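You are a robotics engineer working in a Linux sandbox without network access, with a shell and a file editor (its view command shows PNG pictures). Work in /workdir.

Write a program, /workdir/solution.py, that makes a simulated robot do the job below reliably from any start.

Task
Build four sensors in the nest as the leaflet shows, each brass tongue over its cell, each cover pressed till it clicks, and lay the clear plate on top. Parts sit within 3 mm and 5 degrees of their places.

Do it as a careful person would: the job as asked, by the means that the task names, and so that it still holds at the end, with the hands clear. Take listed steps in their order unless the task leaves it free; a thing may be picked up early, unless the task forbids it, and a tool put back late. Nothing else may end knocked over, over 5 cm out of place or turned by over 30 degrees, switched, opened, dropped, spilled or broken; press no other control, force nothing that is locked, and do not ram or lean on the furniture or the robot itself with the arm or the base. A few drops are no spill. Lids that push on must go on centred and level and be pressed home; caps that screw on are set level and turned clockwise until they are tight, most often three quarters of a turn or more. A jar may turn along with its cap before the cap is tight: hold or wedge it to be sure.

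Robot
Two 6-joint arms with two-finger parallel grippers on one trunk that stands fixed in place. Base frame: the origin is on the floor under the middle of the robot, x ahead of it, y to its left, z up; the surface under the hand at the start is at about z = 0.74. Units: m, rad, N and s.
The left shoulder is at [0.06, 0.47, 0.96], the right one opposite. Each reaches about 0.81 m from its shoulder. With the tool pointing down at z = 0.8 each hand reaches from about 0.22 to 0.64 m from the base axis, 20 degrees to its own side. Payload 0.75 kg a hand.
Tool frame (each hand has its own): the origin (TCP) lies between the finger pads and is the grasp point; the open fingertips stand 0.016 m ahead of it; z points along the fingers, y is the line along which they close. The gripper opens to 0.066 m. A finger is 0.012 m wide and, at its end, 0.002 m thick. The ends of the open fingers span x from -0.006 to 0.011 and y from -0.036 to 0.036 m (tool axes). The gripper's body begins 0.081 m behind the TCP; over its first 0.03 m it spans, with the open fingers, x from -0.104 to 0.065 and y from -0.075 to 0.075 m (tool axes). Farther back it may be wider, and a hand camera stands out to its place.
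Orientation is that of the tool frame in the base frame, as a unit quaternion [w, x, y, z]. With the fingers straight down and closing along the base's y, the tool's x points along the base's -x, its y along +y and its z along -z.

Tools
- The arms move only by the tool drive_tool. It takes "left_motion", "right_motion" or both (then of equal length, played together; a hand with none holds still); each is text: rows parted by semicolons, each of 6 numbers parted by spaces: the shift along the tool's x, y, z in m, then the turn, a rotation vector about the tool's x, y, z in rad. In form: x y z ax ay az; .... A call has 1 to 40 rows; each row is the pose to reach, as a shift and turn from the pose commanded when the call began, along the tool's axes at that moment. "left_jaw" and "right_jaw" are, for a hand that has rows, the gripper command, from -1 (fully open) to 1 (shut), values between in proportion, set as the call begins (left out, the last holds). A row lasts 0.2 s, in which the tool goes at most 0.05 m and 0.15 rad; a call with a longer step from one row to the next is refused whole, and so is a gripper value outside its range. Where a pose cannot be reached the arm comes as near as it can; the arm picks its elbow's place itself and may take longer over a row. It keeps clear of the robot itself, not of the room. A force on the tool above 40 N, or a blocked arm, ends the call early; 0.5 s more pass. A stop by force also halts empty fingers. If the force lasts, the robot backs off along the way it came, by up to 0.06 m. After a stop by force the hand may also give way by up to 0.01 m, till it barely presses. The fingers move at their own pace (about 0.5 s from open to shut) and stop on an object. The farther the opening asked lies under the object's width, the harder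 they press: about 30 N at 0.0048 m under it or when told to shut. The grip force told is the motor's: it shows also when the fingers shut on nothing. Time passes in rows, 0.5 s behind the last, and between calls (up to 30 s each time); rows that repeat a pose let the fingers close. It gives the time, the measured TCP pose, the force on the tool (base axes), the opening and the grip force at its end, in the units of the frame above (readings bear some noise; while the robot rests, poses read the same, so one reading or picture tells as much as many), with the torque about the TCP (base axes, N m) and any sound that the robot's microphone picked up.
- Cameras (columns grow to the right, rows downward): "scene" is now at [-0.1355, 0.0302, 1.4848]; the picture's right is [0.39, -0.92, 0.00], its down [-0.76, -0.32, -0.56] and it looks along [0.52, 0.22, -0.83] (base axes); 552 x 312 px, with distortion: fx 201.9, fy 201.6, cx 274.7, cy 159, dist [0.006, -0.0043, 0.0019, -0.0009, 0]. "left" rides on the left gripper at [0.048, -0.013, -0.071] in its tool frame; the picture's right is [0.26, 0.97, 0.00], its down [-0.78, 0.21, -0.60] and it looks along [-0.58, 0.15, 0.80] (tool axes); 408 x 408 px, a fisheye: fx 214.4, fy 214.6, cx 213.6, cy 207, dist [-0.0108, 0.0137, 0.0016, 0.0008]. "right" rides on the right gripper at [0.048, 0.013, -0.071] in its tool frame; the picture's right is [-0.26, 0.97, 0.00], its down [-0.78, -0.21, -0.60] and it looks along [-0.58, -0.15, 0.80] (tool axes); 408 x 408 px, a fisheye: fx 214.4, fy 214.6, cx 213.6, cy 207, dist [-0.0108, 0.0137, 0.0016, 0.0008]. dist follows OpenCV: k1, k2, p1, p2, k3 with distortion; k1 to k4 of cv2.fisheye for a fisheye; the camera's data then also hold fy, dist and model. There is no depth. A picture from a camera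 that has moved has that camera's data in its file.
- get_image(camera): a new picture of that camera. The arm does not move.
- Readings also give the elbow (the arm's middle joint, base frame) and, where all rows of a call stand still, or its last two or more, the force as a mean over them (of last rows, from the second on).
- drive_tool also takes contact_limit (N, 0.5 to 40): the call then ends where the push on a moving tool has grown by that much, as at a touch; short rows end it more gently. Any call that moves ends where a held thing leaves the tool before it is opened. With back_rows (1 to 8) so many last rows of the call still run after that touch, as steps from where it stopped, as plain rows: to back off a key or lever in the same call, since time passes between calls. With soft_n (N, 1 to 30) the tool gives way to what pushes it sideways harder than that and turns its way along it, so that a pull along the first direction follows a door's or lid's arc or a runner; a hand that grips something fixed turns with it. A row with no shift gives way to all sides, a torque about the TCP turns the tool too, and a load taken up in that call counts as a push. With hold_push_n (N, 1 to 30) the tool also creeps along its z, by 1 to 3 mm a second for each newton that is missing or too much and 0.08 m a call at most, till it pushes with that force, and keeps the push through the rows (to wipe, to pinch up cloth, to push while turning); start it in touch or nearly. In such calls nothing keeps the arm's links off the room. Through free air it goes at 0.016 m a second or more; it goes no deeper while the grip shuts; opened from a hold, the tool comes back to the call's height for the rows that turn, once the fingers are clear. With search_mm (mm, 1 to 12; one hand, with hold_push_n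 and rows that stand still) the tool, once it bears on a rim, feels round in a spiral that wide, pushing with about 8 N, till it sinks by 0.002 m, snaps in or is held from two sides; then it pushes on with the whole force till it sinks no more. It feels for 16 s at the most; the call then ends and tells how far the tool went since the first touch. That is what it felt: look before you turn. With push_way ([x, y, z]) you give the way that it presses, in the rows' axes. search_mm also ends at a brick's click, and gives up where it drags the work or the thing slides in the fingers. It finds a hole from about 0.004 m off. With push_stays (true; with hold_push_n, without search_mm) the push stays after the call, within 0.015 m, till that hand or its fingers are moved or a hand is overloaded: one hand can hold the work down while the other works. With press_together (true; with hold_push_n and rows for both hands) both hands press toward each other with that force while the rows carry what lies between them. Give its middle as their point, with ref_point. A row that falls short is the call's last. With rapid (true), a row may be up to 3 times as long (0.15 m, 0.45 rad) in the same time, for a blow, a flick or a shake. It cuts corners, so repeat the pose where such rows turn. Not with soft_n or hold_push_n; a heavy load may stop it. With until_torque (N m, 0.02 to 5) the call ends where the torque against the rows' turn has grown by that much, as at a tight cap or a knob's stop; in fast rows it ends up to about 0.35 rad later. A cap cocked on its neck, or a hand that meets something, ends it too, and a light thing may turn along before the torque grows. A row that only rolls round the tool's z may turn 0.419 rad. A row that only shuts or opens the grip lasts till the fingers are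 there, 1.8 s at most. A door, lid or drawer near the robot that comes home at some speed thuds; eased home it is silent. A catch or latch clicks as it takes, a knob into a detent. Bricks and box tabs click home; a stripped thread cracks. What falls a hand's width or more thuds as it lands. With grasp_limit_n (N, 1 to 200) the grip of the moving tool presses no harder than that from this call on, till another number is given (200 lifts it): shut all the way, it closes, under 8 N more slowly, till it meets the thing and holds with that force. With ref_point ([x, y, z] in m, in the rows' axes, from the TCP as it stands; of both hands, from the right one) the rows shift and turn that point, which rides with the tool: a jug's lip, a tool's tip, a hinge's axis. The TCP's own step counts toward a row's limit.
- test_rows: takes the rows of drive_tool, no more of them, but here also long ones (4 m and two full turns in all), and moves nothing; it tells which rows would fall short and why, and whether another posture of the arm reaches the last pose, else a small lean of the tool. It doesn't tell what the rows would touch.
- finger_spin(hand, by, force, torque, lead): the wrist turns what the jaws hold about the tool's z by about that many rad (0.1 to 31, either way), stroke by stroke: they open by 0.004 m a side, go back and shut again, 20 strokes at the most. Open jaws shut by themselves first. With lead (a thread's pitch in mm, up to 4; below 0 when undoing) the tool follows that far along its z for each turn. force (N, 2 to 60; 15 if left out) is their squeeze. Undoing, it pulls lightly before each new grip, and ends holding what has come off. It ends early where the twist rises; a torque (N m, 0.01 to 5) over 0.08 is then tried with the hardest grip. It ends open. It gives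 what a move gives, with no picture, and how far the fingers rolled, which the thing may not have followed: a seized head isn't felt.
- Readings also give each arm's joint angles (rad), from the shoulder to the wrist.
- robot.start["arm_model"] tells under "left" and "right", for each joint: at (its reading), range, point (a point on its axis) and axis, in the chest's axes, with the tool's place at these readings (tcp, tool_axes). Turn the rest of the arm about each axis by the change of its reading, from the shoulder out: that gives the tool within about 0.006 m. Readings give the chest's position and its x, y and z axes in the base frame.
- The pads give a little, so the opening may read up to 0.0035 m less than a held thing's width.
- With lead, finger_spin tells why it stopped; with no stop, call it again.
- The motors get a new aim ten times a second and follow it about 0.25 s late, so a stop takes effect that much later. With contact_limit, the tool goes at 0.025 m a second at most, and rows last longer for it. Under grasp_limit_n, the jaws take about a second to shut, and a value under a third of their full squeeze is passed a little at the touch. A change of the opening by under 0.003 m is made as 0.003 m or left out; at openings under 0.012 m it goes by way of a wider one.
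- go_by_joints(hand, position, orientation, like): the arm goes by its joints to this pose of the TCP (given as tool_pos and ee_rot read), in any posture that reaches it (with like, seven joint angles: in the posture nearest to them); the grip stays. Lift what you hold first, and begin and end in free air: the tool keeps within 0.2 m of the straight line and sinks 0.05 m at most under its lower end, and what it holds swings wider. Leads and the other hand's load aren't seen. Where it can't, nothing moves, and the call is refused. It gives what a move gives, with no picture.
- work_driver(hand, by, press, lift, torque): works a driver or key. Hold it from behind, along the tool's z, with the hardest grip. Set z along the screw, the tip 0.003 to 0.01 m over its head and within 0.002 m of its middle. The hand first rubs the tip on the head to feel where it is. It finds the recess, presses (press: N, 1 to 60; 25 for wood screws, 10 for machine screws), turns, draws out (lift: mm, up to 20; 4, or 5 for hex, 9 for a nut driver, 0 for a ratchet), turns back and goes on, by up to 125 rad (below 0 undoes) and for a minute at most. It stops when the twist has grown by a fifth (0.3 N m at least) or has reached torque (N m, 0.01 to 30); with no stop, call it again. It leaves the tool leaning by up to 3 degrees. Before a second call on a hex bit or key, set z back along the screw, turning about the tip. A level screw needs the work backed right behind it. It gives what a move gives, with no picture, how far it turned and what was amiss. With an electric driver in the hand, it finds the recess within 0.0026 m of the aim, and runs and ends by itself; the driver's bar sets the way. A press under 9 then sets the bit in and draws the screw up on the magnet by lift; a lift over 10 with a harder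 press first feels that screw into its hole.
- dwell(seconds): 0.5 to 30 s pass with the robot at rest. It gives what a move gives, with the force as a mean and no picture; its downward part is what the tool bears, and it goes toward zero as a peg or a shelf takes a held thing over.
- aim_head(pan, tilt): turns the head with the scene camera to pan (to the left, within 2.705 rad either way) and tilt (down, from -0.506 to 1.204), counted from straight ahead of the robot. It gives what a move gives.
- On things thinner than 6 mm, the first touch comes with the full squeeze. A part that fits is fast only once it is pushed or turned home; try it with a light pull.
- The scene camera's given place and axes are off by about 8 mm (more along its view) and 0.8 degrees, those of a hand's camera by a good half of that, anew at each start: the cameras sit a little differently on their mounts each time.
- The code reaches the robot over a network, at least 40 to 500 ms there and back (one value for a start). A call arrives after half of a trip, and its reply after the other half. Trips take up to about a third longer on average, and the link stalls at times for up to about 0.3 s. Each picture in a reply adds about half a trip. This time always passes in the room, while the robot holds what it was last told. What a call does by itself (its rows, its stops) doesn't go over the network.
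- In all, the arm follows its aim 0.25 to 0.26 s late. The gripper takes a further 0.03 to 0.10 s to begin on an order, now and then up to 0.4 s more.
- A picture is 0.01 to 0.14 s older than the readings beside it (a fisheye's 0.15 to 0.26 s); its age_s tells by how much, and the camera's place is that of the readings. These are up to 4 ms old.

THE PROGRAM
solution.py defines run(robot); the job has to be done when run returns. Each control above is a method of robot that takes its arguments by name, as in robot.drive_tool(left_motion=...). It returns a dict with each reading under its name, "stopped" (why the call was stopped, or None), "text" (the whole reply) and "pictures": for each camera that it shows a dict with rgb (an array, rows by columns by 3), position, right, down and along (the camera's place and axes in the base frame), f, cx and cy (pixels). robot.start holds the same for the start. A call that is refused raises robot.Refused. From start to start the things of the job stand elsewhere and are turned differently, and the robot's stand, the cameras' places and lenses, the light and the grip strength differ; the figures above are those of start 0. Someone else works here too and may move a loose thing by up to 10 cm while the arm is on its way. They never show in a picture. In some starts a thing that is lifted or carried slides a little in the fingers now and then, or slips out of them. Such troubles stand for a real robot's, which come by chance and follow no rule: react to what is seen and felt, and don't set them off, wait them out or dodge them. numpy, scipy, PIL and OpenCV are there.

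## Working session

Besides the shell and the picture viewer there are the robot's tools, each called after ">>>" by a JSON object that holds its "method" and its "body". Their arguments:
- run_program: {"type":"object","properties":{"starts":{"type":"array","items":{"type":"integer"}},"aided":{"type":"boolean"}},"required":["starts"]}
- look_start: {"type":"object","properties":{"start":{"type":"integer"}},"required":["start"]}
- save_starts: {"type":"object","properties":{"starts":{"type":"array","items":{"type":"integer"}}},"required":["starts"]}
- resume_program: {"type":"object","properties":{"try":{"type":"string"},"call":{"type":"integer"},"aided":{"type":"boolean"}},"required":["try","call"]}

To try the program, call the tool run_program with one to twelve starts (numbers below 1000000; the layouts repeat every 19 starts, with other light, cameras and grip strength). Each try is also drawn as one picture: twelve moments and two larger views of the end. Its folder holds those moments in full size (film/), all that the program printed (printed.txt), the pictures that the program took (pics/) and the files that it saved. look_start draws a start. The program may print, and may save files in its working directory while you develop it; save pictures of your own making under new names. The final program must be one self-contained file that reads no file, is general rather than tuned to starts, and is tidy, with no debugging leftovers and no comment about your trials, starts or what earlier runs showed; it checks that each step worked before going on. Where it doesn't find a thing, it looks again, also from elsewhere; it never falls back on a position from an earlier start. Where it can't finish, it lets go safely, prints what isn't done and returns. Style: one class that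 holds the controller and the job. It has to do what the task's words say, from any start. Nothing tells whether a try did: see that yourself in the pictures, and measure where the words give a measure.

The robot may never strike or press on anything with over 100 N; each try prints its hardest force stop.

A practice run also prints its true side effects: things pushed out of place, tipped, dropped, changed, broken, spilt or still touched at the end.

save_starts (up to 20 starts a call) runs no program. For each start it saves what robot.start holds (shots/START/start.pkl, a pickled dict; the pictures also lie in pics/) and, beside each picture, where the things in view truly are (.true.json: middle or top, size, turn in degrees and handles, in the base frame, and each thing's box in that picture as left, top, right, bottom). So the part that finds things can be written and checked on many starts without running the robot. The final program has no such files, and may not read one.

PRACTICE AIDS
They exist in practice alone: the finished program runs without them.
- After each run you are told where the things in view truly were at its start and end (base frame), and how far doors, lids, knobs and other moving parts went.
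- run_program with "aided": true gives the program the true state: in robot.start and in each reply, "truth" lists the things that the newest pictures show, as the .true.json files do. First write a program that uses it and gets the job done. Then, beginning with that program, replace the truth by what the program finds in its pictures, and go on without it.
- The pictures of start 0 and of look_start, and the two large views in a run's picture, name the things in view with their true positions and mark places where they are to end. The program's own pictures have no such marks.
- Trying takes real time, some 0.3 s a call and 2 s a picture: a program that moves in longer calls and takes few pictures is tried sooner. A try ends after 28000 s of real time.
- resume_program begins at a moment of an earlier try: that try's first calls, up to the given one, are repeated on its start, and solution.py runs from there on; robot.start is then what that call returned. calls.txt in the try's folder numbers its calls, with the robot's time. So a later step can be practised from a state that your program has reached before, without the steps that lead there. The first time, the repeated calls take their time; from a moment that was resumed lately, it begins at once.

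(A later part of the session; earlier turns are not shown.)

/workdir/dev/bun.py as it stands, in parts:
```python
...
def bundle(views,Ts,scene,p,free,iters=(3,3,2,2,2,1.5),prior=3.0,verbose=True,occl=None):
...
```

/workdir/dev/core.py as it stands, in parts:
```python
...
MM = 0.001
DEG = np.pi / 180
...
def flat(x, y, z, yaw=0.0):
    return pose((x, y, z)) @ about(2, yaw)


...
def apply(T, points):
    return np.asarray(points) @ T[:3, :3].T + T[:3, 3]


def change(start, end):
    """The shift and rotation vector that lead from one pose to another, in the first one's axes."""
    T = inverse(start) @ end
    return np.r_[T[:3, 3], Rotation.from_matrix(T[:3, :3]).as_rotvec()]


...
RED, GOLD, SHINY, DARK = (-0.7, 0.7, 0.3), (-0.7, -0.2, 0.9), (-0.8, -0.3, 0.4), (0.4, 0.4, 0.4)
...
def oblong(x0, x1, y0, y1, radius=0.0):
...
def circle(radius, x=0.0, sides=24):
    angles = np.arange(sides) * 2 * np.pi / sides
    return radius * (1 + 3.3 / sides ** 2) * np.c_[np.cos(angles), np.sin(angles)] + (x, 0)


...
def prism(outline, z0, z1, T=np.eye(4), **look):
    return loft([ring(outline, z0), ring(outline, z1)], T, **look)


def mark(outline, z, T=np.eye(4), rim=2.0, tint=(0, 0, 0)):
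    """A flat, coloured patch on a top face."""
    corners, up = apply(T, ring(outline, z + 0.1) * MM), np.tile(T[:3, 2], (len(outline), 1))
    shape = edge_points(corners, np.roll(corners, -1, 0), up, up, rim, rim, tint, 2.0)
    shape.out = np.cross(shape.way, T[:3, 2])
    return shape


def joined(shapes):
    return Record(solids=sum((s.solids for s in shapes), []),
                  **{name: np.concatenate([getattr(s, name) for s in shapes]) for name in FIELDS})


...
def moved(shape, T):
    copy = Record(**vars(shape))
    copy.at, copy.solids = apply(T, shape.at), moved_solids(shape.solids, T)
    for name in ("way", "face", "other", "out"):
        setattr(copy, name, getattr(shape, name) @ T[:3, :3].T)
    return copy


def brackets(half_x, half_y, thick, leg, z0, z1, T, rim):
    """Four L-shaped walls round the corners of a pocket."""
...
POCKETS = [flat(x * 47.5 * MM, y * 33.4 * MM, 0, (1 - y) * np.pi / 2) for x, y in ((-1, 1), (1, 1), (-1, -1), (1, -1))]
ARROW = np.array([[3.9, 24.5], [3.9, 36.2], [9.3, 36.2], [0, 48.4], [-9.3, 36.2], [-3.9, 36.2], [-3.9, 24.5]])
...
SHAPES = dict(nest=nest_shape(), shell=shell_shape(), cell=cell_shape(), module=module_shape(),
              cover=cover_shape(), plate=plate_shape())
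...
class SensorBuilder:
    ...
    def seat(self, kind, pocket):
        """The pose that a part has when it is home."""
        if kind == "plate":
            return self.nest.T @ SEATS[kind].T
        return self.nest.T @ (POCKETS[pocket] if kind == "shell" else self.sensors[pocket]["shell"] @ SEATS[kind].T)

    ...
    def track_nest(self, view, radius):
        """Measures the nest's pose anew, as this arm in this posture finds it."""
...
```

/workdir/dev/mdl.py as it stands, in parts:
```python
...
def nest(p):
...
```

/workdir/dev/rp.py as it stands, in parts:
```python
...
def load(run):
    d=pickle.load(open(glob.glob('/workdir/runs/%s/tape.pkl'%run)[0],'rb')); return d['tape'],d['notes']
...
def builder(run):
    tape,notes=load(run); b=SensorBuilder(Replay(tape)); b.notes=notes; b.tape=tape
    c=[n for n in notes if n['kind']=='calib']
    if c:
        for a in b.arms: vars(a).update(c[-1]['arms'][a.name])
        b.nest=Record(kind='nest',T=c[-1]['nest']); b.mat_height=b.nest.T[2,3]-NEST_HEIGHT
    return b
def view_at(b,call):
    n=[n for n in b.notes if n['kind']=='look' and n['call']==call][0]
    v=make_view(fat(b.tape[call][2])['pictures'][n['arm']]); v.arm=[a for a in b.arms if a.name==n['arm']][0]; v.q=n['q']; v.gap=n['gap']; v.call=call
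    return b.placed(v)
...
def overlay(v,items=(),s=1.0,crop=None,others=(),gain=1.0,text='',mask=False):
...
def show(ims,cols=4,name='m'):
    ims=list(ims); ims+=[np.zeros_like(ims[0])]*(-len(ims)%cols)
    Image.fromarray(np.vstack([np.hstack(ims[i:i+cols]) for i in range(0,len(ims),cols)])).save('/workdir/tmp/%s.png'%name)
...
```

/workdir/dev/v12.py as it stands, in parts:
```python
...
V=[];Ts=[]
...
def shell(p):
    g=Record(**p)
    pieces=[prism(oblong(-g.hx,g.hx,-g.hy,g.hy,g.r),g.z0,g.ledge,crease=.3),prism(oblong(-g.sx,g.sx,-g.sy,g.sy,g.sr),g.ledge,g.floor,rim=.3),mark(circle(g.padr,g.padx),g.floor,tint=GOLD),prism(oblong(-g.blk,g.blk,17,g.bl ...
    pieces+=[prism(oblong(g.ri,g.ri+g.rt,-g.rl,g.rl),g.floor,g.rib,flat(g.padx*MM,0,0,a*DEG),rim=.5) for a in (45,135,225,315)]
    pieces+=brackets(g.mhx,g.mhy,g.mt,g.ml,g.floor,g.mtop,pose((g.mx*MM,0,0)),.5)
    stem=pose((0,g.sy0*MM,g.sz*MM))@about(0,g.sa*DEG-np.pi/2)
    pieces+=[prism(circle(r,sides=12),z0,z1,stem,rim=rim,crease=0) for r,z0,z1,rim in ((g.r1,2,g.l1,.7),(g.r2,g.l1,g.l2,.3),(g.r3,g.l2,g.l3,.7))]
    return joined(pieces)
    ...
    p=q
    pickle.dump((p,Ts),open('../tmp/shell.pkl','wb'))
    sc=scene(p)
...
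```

>>> {"method": "run_program", "body": {"starts": [0,5,2], "aided": true}}

```text
start 0: the program ran to its end; ended at 758 s after 423 calls; force stops 0; side effects: set cover2 is still touched; picture: runs/014_start0/film.png
truly, at the start (base frame, m): sensor nest middle [0.457, 0.038, 0.779], turned -88.0 degrees; sensor shell middle [0.347, 0.238, 0.763], turned -92.0 degrees; button cell middle [0.437, -0.138, 0.761], turned -88.0 degrees; radio module middle [0.394, -0.13, 0.755], turned 93.0 degrees; sensor shell middle [0.322, 0.389, 0.763], turned 139.0 degrees; button cell middle [0.439, -0.196, 0.761], turned -88.0 degrees; radio module middle [0.298, 0.075, 0.755], turned -21.0 degrees; sensor shell middle [0.452, 0.243, 0.763], turned -86.0 degrees; button cell middle [0.44, -0.254, 0.761], turned -88.0 degrees; radio module middle [0.334, -0.077, 0.755], turned 4.0 degrees; sensor shell middle [0.447, 0.388, 0.763], turned 90.0 degrees; button cell middle [0.442, -0.312, 0.761], turned -88.0 degrees; radio module middle [0.461, -0.352, 0.755], turned -172.0 degrees; weight plate middle [0.56, 0.31, 0.776], turned -88.0 degrees; snap cover middle [0.513, -0.134, 0.757], turned -48.0 degrees; snap cover middle [0.516, -0.276, 0.757], turned -88.0 degrees
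truly, at the end (base frame, m): sensor nest middle [0.459, 0.039, 0.779], turned -88.0 degrees; sensor shell middle [0.407, -0.008, 0.777], turned 92.0 degrees; button cell middle [0.437, -0.138, 0.761], turned -88.0 degrees; radio module middle [0.394, -0.13, 0.755], turned 93.0 degrees; sensor shell middle [0.403, 0.084, 0.777], turned 92.0 degrees; button cell middle [0.439, -0.196, 0.761], turned -88.0 degrees; radio module middle [0.298, 0.075, 0.755], turned -21.0 degrees; sensor shell middle [0.513, -0.007, 0.777], turned -88.0 degrees; button cell middle [0.428, -0.025, 0.777], turned -128.0 degrees; radio module middle [0.334, -0.077, 0.755], turned 4.0 degrees; sensor shell middle [0.51, 0.087, 0.777], turned -88.0 degrees; button cell middle [0.442, -0.312, 0.761], turned -88.0 degrees; weight plate middle [0.56, 0.311, 0.776], turned -88.0 degrees; snap cover middle [0.513, -0.134, 0.757], turned -48.0 degrees; snap cover middle [0.516, -0.276, 0.757], turned -88.0 degrees; snap cover middle [0.427, -0.003, 0.791], turned 92.0 degrees
mount left score 0.74 [ 0.4 -1.2  2.  -4.1 -2.  -0. ] [0.12 0.11 0.17 2.57 2.09 2.07]
mount right score 0.71 [-8.1 -3.9  0.6 -1.8 -8.1 -0.7] [0.11 0.11 0.16 2.35 2.07 1.62]
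calib rms 0.88 [8, 7] nest [0.46   0.0311 0.7652] 90.4
Traceback (most recent call last):
  File "solution.py", line 1506, in run
    try: _Dev(t).run()
         ~~~~~~~~~~~^^
  File "solution.py", line 1418, in run
    self.work()
    ~~~~~~~~~^^
  File "solution.py", line 1412, in work
    self.install(*step)
    ~~~~~~~~~~~~^^^^^^^
  File "solution.py", line 1473, in install
    return super().install(kind, pockets)
           ~~~~~~~~~~~~~~~^^^^^^^^^^^^^^^
  File "solution.py", line 1405, in install
    self.insert(plan.arm, plan.pocket)
    ~~~~~~~~~~~^^^^^^^^^^^^^^^^^^^^^^^
  File "solution.py", line 1343, in insert
    raise Mishap(f"the {part.kind} does not go in")
<run_path>.Mishap: the cover does not go in

real 487 s cpu 53

start 5: the program ran to its end; ended at 786 s after 415 calls; force stops 0; side effects: set cover0 is still touched; picture: runs/014_start5/film.png
truly, at the start (base frame, m): sensor nest middle [0.458, 0.002, 0.779], turned -88.0 degrees; sensor shell middle [0.346, 0.201, 0.763], turned -92.0 degrees; button cell middle [0.441, -0.174, 0.761], turned -88.0 degrees; radio module middle [0.315, -0.336, 0.755], turned 8.0 degrees; sensor shell middle [0.34, 0.322, 0.763], turned 39.0 degrees; button cell middle [0.443, -0.232, 0.761], turned -88.0 degrees; radio module middle [0.578, -0.162, 0.755], turned -129.0 degrees; sensor shell middle [0.45, 0.207, 0.763], turned -86.0 degrees; button cell middle [0.445, -0.29, 0.761], turned -88.0 degrees; radio module middle [0.394, -0.338, 0.755], turned -164.0 degrees; sensor shell middle [0.457, 0.338, 0.763], turned -177.0 degrees; button cell middle [0.448, -0.348, 0.761], turned -88.0 degrees; radio module middle [0.309, -0.224, 0.755], turned 105.0 degrees; weight plate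 middle [0.557, 0.276, 0.776], turned -88.0 degrees; snap cover middle [0.319, -0.031, 0.757], turned -122.0 degrees; snap cover middle [0.521, -0.311, 0.757], turned -88.0 degrees
truly, at the end (base frame, m): sensor nest middle [0.459, 0.002, 0.779], turned -88.0 degrees; sensor shell middle [0.408, -0.047, 0.777], turned 92.0 degrees; button cell middle [0.441, -0.174, 0.761], turned -88.0 degrees; radio module middle [0.428, -0.039, 0.779], turned 92.0 degrees; sensor shell middle [0.51, 0.051, 0.777], turned -88.0 degrees; button cell middle [0.429, -0.064, 0.777], turned -34.0 degrees; radio module middle [0.578, -0.162, 0.755], turned -129.0 degrees; sensor shell middle [0.514, -0.043, 0.777], turned -87.0 degrees; button cell middle [0.445, -0.29, 0.761], turned -88.0 degrees; radio module middle [0.394, -0.338, 0.755], turned -164.0 degrees; sensor shell middle [0.403, 0.047, 0.777], turned 92.0 degrees; radio module middle [0.309, -0.224, 0.755], turned 105.0 degrees; weight plate middle [0.557, 0.276, 0.776], turned -88.0 degrees; snap cover middle [0.428, -0.046, 0.788], turned -88.0 degrees; snap cover middle [0.521, -0.311, 0.757], turned -88.0 degrees; snap cover middle [0.592, 0.07, 0.757], turned -12.0 degrees
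mount left score 0.83 [ 4.8  6.4 -6.3 -4.2 -2.2  1.8] [0.12 0.11 0.17 2.72 2.15 2.18]
mount right score 0.74 [  9.5  -0.6 -10.5  -4.9   8.3   4. ] [0.12 0.12 0.19 3.06 2.43 2.52]
calib rms 0.81 [8, 8] nest [0.4558 0.0055 0.7651] 92.7
Traceback (most recent call last):
  File "solution.py", line 1506, in run
    try: _Dev(t).run()
         ~~~~~~~~~~~^^
  File "solution.py", line 1418, in run
    self.work()
    ~~~~~~~~~^^
  File "solution.py", line 1412, in work
    self.install(*step)
    ~~~~~~~~~~~~^^^^^^^
  File "solution.py", line 1473, in install
    return super().install(kind, pockets)
           ~~~~~~~~~~~~~~~^^^^^^^^^^^^^^^
  File "solution.py", line 1405, in install
    self.insert(plan.arm, plan.pocket)
    ~~~~~~~~~~~^^^^^^^^^^^^^^^^^^^^^^^
  File "solution.py", line 1343, in insert
    raise Mishap(f"the {part.kind} does not go in")
<run_path>.Mishap: the cover does not go in

real 477 s cpu 53

start 2: the program ran to its end; ended at 350 s after 151 calls; force stops 0; side effects: none; picture: runs/014_start2/film.png
truly, at the start (base frame, m): sensor nest middle [0.423, -0.016, 0.779], turned -90.0 degrees; sensor shell middle [0.313, 0.193, 0.763], turned -104.0 degrees; button cell middle [0.398, -0.191, 0.761], turned -90.0 degrees; radio module middle [0.327, -0.318, 0.755], turned -123.0 degrees; sensor shell middle [0.323, 0.336, 0.763], turned -108.0 degrees; button cell middle [0.398, -0.249, 0.761], turned -90.0 degrees; radio module middle [0.369, -0.421, 0.755], turned 46.0 degrees; sensor shell middle [0.419, 0.179, 0.763], turned 157.0 degrees; button cell middle [0.398, -0.307, 0.761], turned -90.0 degrees; radio module middle [0.282, -0.005, 0.755], turned 93.0 degrees; sensor shell middle [0.422, 0.301, 0.763], turned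 -85.0 degrees; button cell middle [0.398, -0.365, 0.761], turned -90.0 degrees; radio module middle [0.278, -0.374, 0.755], turned 152.0 degrees; weight plate middle [0.532, 0.255, 0.776], turned -90.0 degrees; snap cover middle [0.473, -0.22, 0.757], turned -90.0 degrees; snap cover middle [0.473, -0.33, 0.757], turned -90.0 degrees
truly, at the end (base frame, m): sensor nest middle [0.423, -0.016, 0.779], turned -90.0 degrees; sensor shell middle [0.37, -0.064, 0.777], turned 90.0 degrees; button cell middle [0.398, -0.191, 0.761], turned -90.0 degrees; radio module middle [0.327, -0.319, 0.755], turned -123.0 degrees; sensor shell middle [0.476, 0.031, 0.777], turned -90.0 degrees; button cell middle [0.398, -0.249, 0.761], turned -90.0 degrees; radio module middle [0.369, -0.421, 0.755], turned 46.0 degrees; sensor shell middle [0.369, 0.031, 0.777], turned 90.0 degrees; button cell middle [0.398, -0.307, 0.761], turned -90.0 degrees; radio module middle [0.282, -0.005, 0.755], turned 93.0 degrees; sensor shell middle [0.422, 0.303, 0.763], turned -86.0 degrees; button cell middle [0.398, -0.365, 0.761], turned -90.0 degrees; radio module middle [0.278, -0.374, 0.755], turned 152.0 degrees; weight plate middle [0.532, 0.255, 0.776], turned -90.0 degrees; snap cover middle [0.473, -0.221, 0.757], turned -90.0 degrees; snap cover middle [0.473, -0.331, 0.757], turned -90.0 degrees
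mount left score 0.82 [  3.2   3.7 -10.2  -7.2   2.9  -7.7] [0.12 0.11 0.18 2.72 2.33 2.09]
mount right score 0.78 [ -5.8  -3.    3.  -10.7   1.5   1.5] [0.11 0.11 0.15 2.27 2.02 1.62]
calib rms 0.69 [7, 7] nest [ 0.4234 -0.0202  0.7624] -90.3
STOP 151 drive_tool stopped in row 5 (left hand): the held thing left the tool; the commanded pose is now the measured o
    try: _Dev(t).run()
         ~~~~~~~~~~~^^
  File "solution.py", line 1418, in run
    self.work()
    ~~~~~~~~~^^
  File "solution.py", line 1412, in work
    self.install(*step)
    ~~~~~~~~~~~~^^^^^^^
  File "solution.py", line 1473, in install
    return super().install(kind, pockets)
           ~~~~~~~~~~~~~~~^^^^^^^^^^^^^^^
  File "solution.py", line 1401, in install
    self.pick(plan)
    ~~~~~~~~~^^^^^^
  File "solution.py", line 1288, in pick
    self.lift(arm, 0.02, 6 * MM)
    ~~~~~~~~~^^^^^^^^^^^^^^^^^^^
  File "solution.py", line 911, in lift
    self.glide(arm, drawn_in(arm, raised(tool_pose(arm, arm.goal), height)), step, gap)
    ~~~~~~~~~~^^^^^^^^^^^^^^^^^^^^^^^^^^^^^^^^^^^^^^^^^^^^^^^^^^^^^^^^^^^^^^^^^^^^^^^^^
  File "solution.py", line 908, in glide
    self.follow(arm, [joints_for(arm, changed(start, way * (k + 1) / count)) for k in range(count)], gap)
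    ~~~~~~~~~~~^^^^^^^^^^^^^^^^^^^^^^^^^^^^^^^^^^^^^^^^^^^^^^^^^^^^^^^^^^^^^^^^^^^^^^^^^^^^^^^^^^^^^^^^^^
  File "solution.py", line 1441, in follow
    q0 = s.joints(arm); out = super().follow(arm, path, *a, **kw)
                              ~~~~~~~~~~~~~~^^^^^^^^^^^^^^^^^^^^^
  File "solution.py", line 901, in follow
    self.send(arm, aims + aims[-1:], gap)
    ~~~~~~~~~^^^^^^^^^^^^^^^^^^^^^^^^^^^^
  File "solution.py", line 892, in send
    raise Mishap(self.reading["stopped"])
<run_path>.Mishap: stopped in row 5 (left hand): the held thing left the tool; the commanded pose is now the measured one

real 213 s cpu 40
```

```bash
cd /workdir; grep -E "DOWN|SEATED|PLAN|TEXT" runs/014_start0/log.txt | cut -c1-130 | head -34; echo; grep -E "DOWN|SEATED|PLAN|TEXT|held (mod|cov|cell)" runs/014_start5/log.txt | sed 's/ sd .*//' | cut -c1-130 | head -40; tail -7 runs/014_start2/log.txt | cut -c1-250
```

```text
  54 PLAN shell 1 left  lean -4 cost 0.3 [341.9 400.1 750.7] slope 0
  74 DOWN? True [0.0 0.5 0.8 0.0 0.3 1.1] TRUE z -1.0..24.0 tilt 0
  78 SEATED shell 1 0.44 [ 0.0  0.4  0.6 -8.8 -5.7 -0.8] TRUE z 0.0..24.0 tilt 0
  78 PLAN shell 3 left  lean -4 cost 0.5 [475.9 381.9 749.7] slope 0
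  99 DOWN? True [0.6 0.2 0.9 0.6 0.1 0.1] TRUE z 0.0..24.0 tilt 0
 103 SEATED shell 3 0.48 [ 0.5  0.4  0.5 -4.6 -3.3  0.4] TRUE z 0.0..24.0 tilt 0
 103 PLAN shell 0 left  lean -9 cost 0.6 [331.2 235.8 751.1] slope 0
 125 DOWN? False [-2.4 -2.5  6.6 -2.4 -2.3  5.5] TRUE z 4.0..29.0 tilt 0
 135 DOWN? True [0.2 0.8 3.2 0.2 0.6 3.1] TRUE z 1.0..27.0 tilt 1
 140 SEATED shell 0 0.43 [-0.8 -0.1  0.9 -8.1 17.4 -1.9] TRUE z 0.0..24.0 tilt 0
 140 PLAN shell 2 left  lean -24 cost 0.8 [438.3 238.0 751.0] slope 0
 164 DOWN? True [0.6 0.3 0.4 0.6 0.8 0.5] TRUE z -1.0..24.0 tilt 0
 168 SEATED shell 2 0.44 [ 0.5  0.7  0.4 -1.0 -2.2 11.3] TRUE z 0.0..24.0 tilt 0
 195 PLAN cell 0 right  lean 0 cost 0.1 [ 435.8 -261.8  759.3] slope 0
 219 DOWN? False [ 0.0 -1.3  1.3  0.0 -1.2  1.6] TRUE z 0.3..7.3 tilt 4
 229 DOWN? True [ 0.6 -0.2  1.4  0.6 -0.1  1.6] TRUE z 1.3..7.3 tilt 1
 234 SEATED cell 0 0.57 [ 0.7 -0.1  0.2 10.4 14.3 -0.6] TRUE z 0.3..5.3 tilt 0
 259 PLAN module 0 right  lean -9 cost 0.3 [ 447.1 -358.6  752.5] slope 0
 283 DOWN? True [-0.2  0.3  1.7 -0.2  0.3  1.4] TRUE z 0.3..9.3 tilt 1
 288 SEATED module 0 0.65 [ 0.1  1.0  1.4 18.1 -8.9  2.8] TRUE z 0.3..8.3 tilt 0
 313 PLAN cover 0 right  lean 0 cost 0.3 [ 337.9 -194.1  752.5] slope 0
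 335 DOWN? False [ 0.4 -0.5  3.6  0.4 -0.1  3.8] 
 341 DOWN? False [ 0.3 -0.1  3.6  0.3 -0.0  3.9] 
 348 DOWN? False [ 0.3 -0.4  3.6  0.3 -0.3  3.7] 
 358 DOWN? False [ 0.4 -0.1  3.2  0.4 -0.2  4.0] 
 366 DOWN? False [ 0.3 -0.4  3.6  0.3 -0.2  3.9] 
 376 DOWN? False [ 0.4 -0.4  4.0  0.4 -0.2  3.9] 
 382 DOWN? False [ 0.4  0.1  3.5  0.4 -0.5  4.9] 
 388 DOWN? False [ 0.5 -0.2  3.8  0.5  0.0  4.1] 
 397 DOWN? False [0.5 0.2 3.9 0.5 0.3 4.1] 
 403 DOWN? False [ 0.2  0.1  4.7  0.2 -0.3  3.9] 
 411 DOWN? False [0.4 0.4 4.2 0.4 0.6 4.2] 
 421 DOWN? False [ 0.4 -0.1  4.9  0.4 -0.2  4.1] 

  54 PLAN shell 1 left  lean 0 cost 0.3 [449.6 361.6 751.5] slope 0
  76 DOWN? True [0.4 0.6 1.3 0.4 0.2 1.4] TRUE z -1.0..24.0 tilt 0
  81 SEATED shell 1 0.53 [ 0.5 -0.2  0.9 -4.5 -3.0 -7.6] TRUE z 0.0..24.0 tilt 0
  81 PLAN shell 3 left  lean -9 cost 0.5 [346.7 309.0 752.7] slope 0
 108 DOWN? True [0.1 0.2 1.5 0.1 0.5 0.3] TRUE z 0.0..26.0 tilt 1
 113 SEATED shell 3 0.56 [ 0.3  1.0  1.0 -3.1 -6.7  3.8] TRUE z 0.0..24.0 tilt 0
 113 PLAN shell 0 left  lean -14 cost 0.7 [319.6 204.4 752.2] slope 0
 136 DOWN? True [-0.5 -0.5  2.6 -0.6 -0.5  0.2] TRUE z 0.0..24.0 tilt 0
 141 SEATED shell 0 0.53 [-0.9 -0.6  1.6 -8.9 11.2 -1.9] TRUE z 0.0..24.0 tilt 0
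 141 PLAN shell 2 left  lean -29 cost 1.0 [425.6 210.4 752.2] slope 0
 164 DOWN? True [0.2 0.3 1.0 0.2 0.8 1.7] TRUE z 0.0..25.0 tilt 1
 169 SEATED shell 2 0.54 [ 0.5  0.7  1.0  1.5 -5.5  5.6] TRUE z 0.0..24.0 tilt 0
 196 PLAN cell 0 right  lean -4 cost 0.0 [ 440.6 -229.5  759.7] slope 0
 213 held cell 0.56 58 [ 1.0 -0.4  0.9  2.2 22.4  0.1]
 215 held cell 0.61 58 [ -0.1  -0.0   0.1   1.2 -16.7  -0.1]
 219 held cell 0.62 59 [ -0.3   0.0   0.4   2.0 -18.1  -0.0]
 219 DOWN? False [-0.7 -0.7  1.9 -0.7 -0.5  2.7] TRUE z 1.3..7.3 tilt 2
 226 held cell 0.64 58 [ 0.3  0.0 -0.4  2.4 -1.3  0.1]
 226 DOWN? True [-0.4 -0.2  2.1 -0.4 -0.2  2.1] TRUE z 1.3..7.3 tilt 2
 231 SEATED cell 0 0.70 [-1.0  0.7  0.2 18.4 -3.6 -0.0] TRUE z 0.3..5.3 tilt 0
 256 PLAN module 0 right  lean 0 cost 0.2 [ 320.8 -331.3  753.5] slope 0
 272 held module 0.50 131 [ 0.1 -0.1  0.4  3.5  2.2 -0.5]
 274 held module 0.52 131 [-0.0  0.0  0.1  2.4 -0.2 -0.7]
 280 held module 0.42 131 [  0.3  -0.0  -0.2   1.3 -12.2  -0.9]
 280 DOWN? True [0.2 0.4 0.6 0.2 0.3 0.8] TRUE z 0.3..8.3 tilt 1
 284 SEATED module 0 0.55 [  0.0   0.2   0.8 -14.1 -16.7  -1.9] TRUE z 0.3..8.3 tilt 0
 309 PLAN cover 0 right  lean -4 cost 0.2 [315.2 -28.1 752.1] slope 0
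 326 held cover 0.52 145 [0.6 0.1 1.4 3.7 2.8 1.8]
 328 held cover 0.53 145 [  0.2  -0.1  -0.3   6.1 -11.3   3.0]
 335 held cover 0.52 145 [ 0.2  0.0  0.0  4.9 -0.7  2.0]
 335 DOWN? False [ 0.8 -0.3  3.1  0.8 -0.2  4.9] TRUE z 0.9..14.9 tilt 1
 345 held cover 0.52 145 [ 0.0  0.1  0.0  3.6 -1.7 -0.7]
 345 DOWN? False [ 1.1 -0.4  3.7  1.1 -0.5  4.3] TRUE z 0.9..14.9 tilt 1
 352 held cover 0.48 145 [ 0.1  0.0  0.1  2.7 -6.7 -1.3]
 352 DOWN? False [ 1.3 -0.3  3.7  1.3 -0.3  4.5] TRUE z 0.9..14.9 tilt 1
 358 held cover 0.50 145 [-0.0  0.0  0.0  1.8 -3.5  1.1]
 358 DOWN? False [1.2 0.1 3.8 1.2 0.1 4.5] TRUE z 1.9..14.9 tilt 2
 364 held cover 0.51 145 [-0.0 -0.0 -0.1  1.1  6.5 -1.2]
 364 DOWN? False [ 0.5 -0.4  4.2  0.5 -0.4  3.7] TRUE z 0.9..14.9 tilt 2
 374 held cover 0.52 145 [-0.0  0.0  0.2  2.3 -3.9 -0.5]
 138 SEATED shell 3 0.51 [ -0.9  -0.6   1.6 -10.1  11.3  -1.8] TRUE z 0.0..24.0 tilt 0
 138 PLAN shell 1 left  lean -29 cost 1.0 [405.4 295.8 750.5] slope 0
 142 relocate shell 0.54 [-0.6  0.7  1.7 -9.1 10.1  4.5]
 144 relocate shell 0.54 [-0.3 -0.2 -0.1 -3.2  2.2 -0.0]
 145 home n=1 [ 0.5 -1.3  2.8  0.5 -1.6  2.7]
 149 home n=4 [ 1.2 -0.7  0.6  1.2 -0.6  0.5]
 151 TEXT stopped in row 5 (left hand): the held thing left the tool; the commanded pose is now the measured one
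```

```bash
cd /workdir/dev; cat > v17.py <<'E'
from rp import *
ims=[]
for run in ('014_start0','014_start5'):
    b=builder(run); F=[n for n in b.notes if n['kind']=='fit' and n['what']=='cover']
    for n in (F[1],F[2],F[4]):
        v=view_at(b,n['view']); ims.append(overlay(v,[(SHAPES['cover'],n['T'])],s=2.2,crop=((214,190),118),gain=1.5,text=str(n['view'])+n['how']))
show(ims,3)
E
python3 v17.py
```

```text
(no output)
```

View /workdir/tmp/m.png

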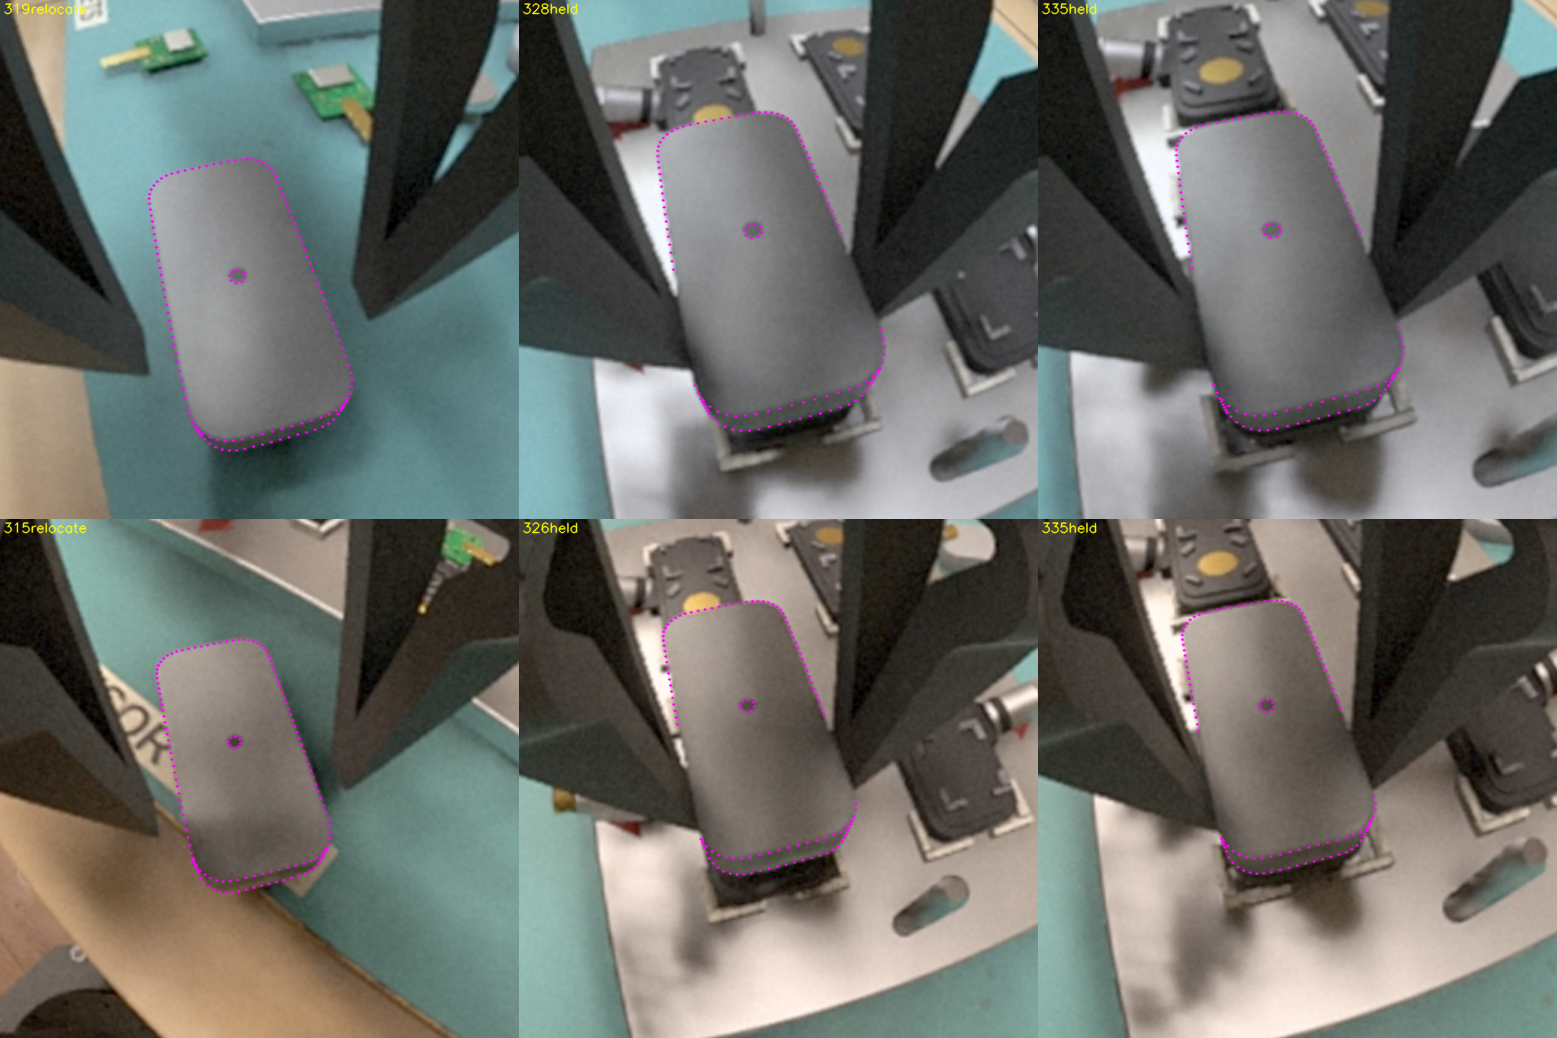

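```bash
cd /workdir/dev; cat > v18.py <<'E'
from rp import *
b=builder('014_start5')
S=[n for n in b.notes if n['kind']=='study' and n['n']==6]
ims=[]
for n in S:
    v=view_at(b,n['view']); b.nest.T=n['nest']; b.sensors=[dict(x) for x in n['sensors']]
    b.track_nest(v,4*MM); T=b.seat('module',0)
    ims.append(overlay(v,[],s=5.5,crop=(apply(T,(-.012,0,0.004)),47),gain=1.5,text=str(n['view'])))
show(ims,3)
E
python3 v18.py
```

```text
(no output)
```

View /workdir/tmp/m.png

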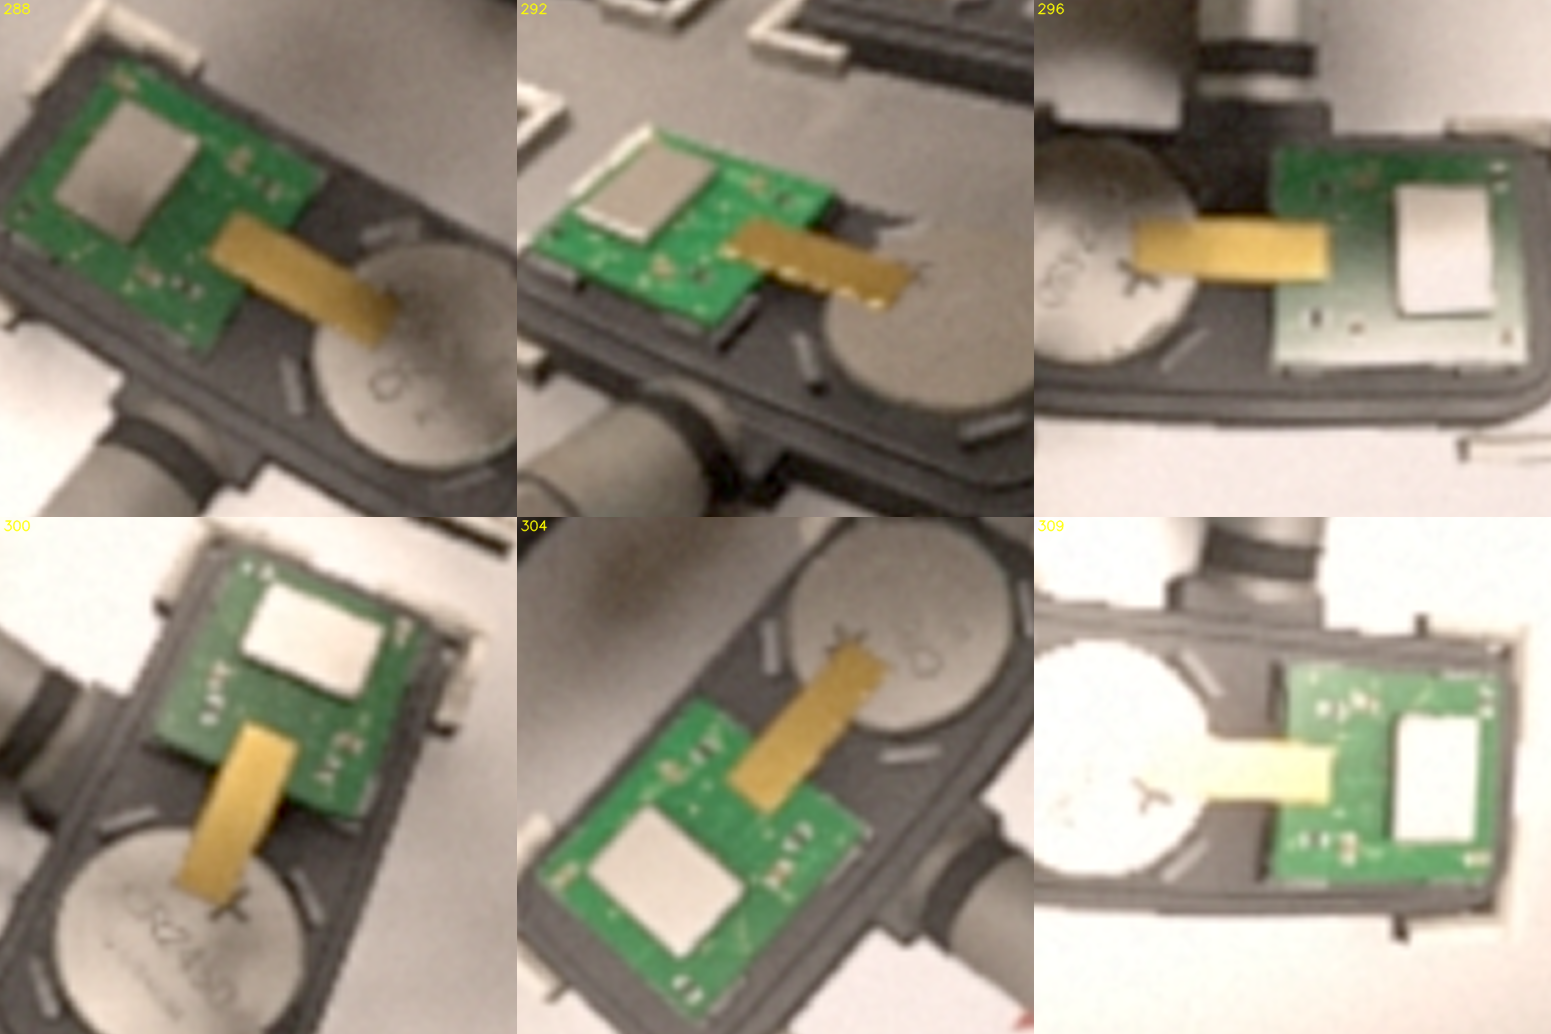

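```bash
cd /workdir/dev; cat > v19.py <<'E'
from bun import *
import v12
from v12 import shell
def scene(p):
    g=Record(**p); slab=prism(oblong(-g.nx,g.nx,-g.ny,g.ny),-14,0,crease=1.,spacing=3.)
    slab.rim,slab.crease=(w*(slab.at[:,2]>-.1*MM) for w in (slab.rim,slab.crease))
    pieces=[slab]+[prism(circle(g.pinr,s*g.pinx,12),0,g.pin,rim=.5) for s in (-1,1)]; sh=shell(p)
    for k,(x,y) in enumerate(((-1,1),(1,1),(-1,-1),(1,-1))):
        P=flat(x*g.px*MM,y*g.py*MM,0,(1-y)*np.pi/2); S=P@flat(p['x%d'%k]*MM,p['y%d'%k]*MM,0,p['a%d'%k]*DEG)
        pieces+=[mark(ARROW+(0,g.ay),g.az,P,tint=RED)]+brackets(g.bx,g.by,g.bt,g.bl,0,g.bh,P,.5)+[moved(sh,S)]
        if k==0:
            d=prism(circle(g.cr),g.floor,g.floor+g.ch,S@flat(g.cx*MM,g.cy*MM,0),crease=1.); d.rim*=np.where(d.at[:,2]>(g.floor+.1)*MM,1,.1); pieces.append(d)
            M=S@flat(g.qx*MM,g.qy*MM,g.floor*MM,g.qa*DEG)
            pieces+=[prism(oblong(-g.pl,g.pl,-g.pw,g.pw),g.p0,g.p1,M,crease=0),prism(oblong(g.k0,g.k1,-g.kw,g.kw),g.p1,g.kz,M),prism(oblong(g.t0,g.t1,-g.tw,g.tw),g.tz-.5,g.tz,M,crease=0,tint=GOLD)]
    return joined(pieces)
v12.GOLD=SHINY
for run in sys.argv[1:]:
    b=builder(run); V=[];Ts=[]
    for n in [n for n in b.notes if n['kind']=='study' and n['n']==6]:
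        v=view_at(b,n['view']); b.nest.T=n['nest']; b.sensors=[dict(x) for x in n['sensors']]
        b.track_nest(v,4*MM); V.append(v); Ts.append(b.nest.T)
    p=pickle.load(open('../tmp/shell.pkl','rb'))[0]
    p.update(nx=120,ny=85,ay=0,az=0,cr=12.25,ch=5,cx=-17.7,cy=0,qx=15.2,qy=0,qa=0,pl=13,pw=11.5,p0=3.2,p1=5.4,k0=-.9,k1=8.9,kw=6.85,kz=8,t0=-28,t1=-8,tw=3,tz=6.4)
    for k in range(4):
        d=change(POCKETS[k],b.sensors[k]['shell']); p.update({'x%d'%k:d[0]*1e3,'y%d'%k:d[1]*1e3,'a%d'%k:d[5]/DEG})
    p,Ts=bundle(V,Ts,scene,p,[k for k in p if k not in ('sy0','z0','pad','nx','az')],iters=(3,2,2,1.5,1.5,1.5))
    print([ (change(T,t)*1e3).round(1)[:3] for T,t in zip(Ts,[ (b.track_nest(v,3*MM),b.nest.T)[1] for v in V])])
sc=scene(p)
show([overlay(v,[(sc,T)],s=5.5,crop=(apply(T@POCKETS[0],(0.003,0,0.014)),47),gain=1.5) for v,T in zip(V,Ts)],3)
E
python3 v19.py 014_start0 014_start5
```

```text
hx 36.48±0.04  hy 17.10±0.02  r 7.86±0.11  ledge 6.87±0.06  sx 33.77±0.06  sy 14.83±0.03  sr 5.59±0.23  floor 9.54±0.05  padr 7.18±0.03  padx -17.83±0.03  blk 8.95±0.09  blky 21.62±0.15  blkz 6.43±0.23  rib 12.63±0.09  ri 13.48±0.05  rt 1.72±0.06  rl 3.16±0.05  mx 15.19±0.04  mhx 12.06±0.05  mhy 11.05±0.06  mt 1.83±0.06  ml 5.70±0.09  mtop 12.52±0.07  sz 5.80±0.14  sa 19.84±0.27  r1 6.75±0.03  l1 22.77±0.10  r2 6.41±0.08  l2 30.19±0.13  r3 3.45±0.04  l3 40.95±0.09  px 47.65±0.02  py 33.46±0.02  bx 37.89±0.03  by 18.62±0.03  bt 2.41±0.03  bl 14.06±0.05  bh 4.90±0.05  pin 40.53±0.19  pinx 103.40±0.06  pinr 3.88±0.03  x0 0.42±0.04  y0 0.48±0.03  a0 0.10±0.04  x1 0.59±0.07  y1 -0.10±0.04  a1 -0.20±0.09  x2 0.47±0.04  y2 0.56±0.05  a2 0.46±0.06  x3 0.22±0.08  y3 0.07±0.06  a3 -0.10±0.10  ny 84.53±0.04  ay 0.21±0.08  cr 12.15±0.02  ch 4.86±0.14  cx -17.33±0.04  cy 0.24±0.04  qx 15.43±0.06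  qy 0.39±0.03  qa -0.15±0.12  pl 13.30±0.05  pw 11.70±0.04  p0 4.83±0.18  p1 5.30±0.14  k0 -0.79±0.08  k1 9.16±0.09  kw 6.99±0.05  kz 7.70±0.15  t0 -28.24±0.09  t1 -8.04±0.10  tw 3.08±0.03  tz 6.03±0.14
[array([-0. ,  0.5,  0.2]), array([-0.4,  0.5,  0.3]), array([-0.1,  0.2,  0.5]), array([-0.3,  0.4,  0.4]), array([0. , 0.6, 0.4]), array([-0.1,  0.3,  0.2])]
hx 36.39±0.04  hy 17.06±0.02  r 7.80±0.12  ledge 7.06±0.06  sx 33.62±0.06  sy 14.82±0.03  sr 5.06±0.24  floor 9.69±0.06  padr 7.17±0.03  padx -17.73±0.04  blk 8.96±0.09  blky 21.52±0.17  blkz 6.58±0.22  rib 12.58±0.09  ri 12.86±0.06  rt 2.31±0.07  rl 3.16±0.06  mx 15.20±0.04  mhx 12.26±0.06  mhy 11.19±0.05  mt 1.59±0.06  ml 5.86±0.09  mtop 12.72±0.07  sz 6.15±0.14  sa 19.72±0.28  r1 6.74±0.04  l1 22.57±0.12  r2 6.36±0.08  l2 29.88±0.16  r3 3.47±0.05  l3 40.57±0.10  px 47.60±0.02  py 33.42±0.02  bx 37.80±0.03  by 18.54±0.03  bt 2.45±0.03  bl 13.95±0.06  bh 5.04±0.05  pin 40.57±0.20  pinx 103.29±0.05  pinr 3.89±0.04  x0 -0.27±0.04  y0 0.41±0.03  a0 -0.05±0.05  x1 0.45±0.07  y1 -0.09±0.05  a1 -0.45±0.09  x2 0.51±0.05  y2 0.34±0.04  a2 0.44±0.06  x3 0.24±0.07  y3 0.36±0.05  a3 0.24±0.09  ny 84.57±0.04  ay 0.06±0.08  cr 12.18±0.03  ch 4.91±0.13  cx -18.35±0.05  cy 0.01±0.04  qx 15.16±0.06  qy 0.10±0.04  qa -0.40±0.14  pl 13.35±0.06  pw 11.79±0.05  p0 4.96±0.17  p1 5.02±0.14  k0 -0.80±0.08  k1 9.15±0.09  kw 7.03±0.05  kz 7.58±0.14  t0 -28.07±0.14  t1 -8.00±0.11  tw 3.07±0.04  tz 5.96±0.12
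[array([ 0. , -0.1, -0.4]), array([ 0.1, -0.1, -0.2]), array([ 0. ,  0.2, -0.1]), array([ 0. ,  0.2, -0.2]), array([0. , 0.1, 0. ]), array([-0.1,  0.2, -0. ])]
```

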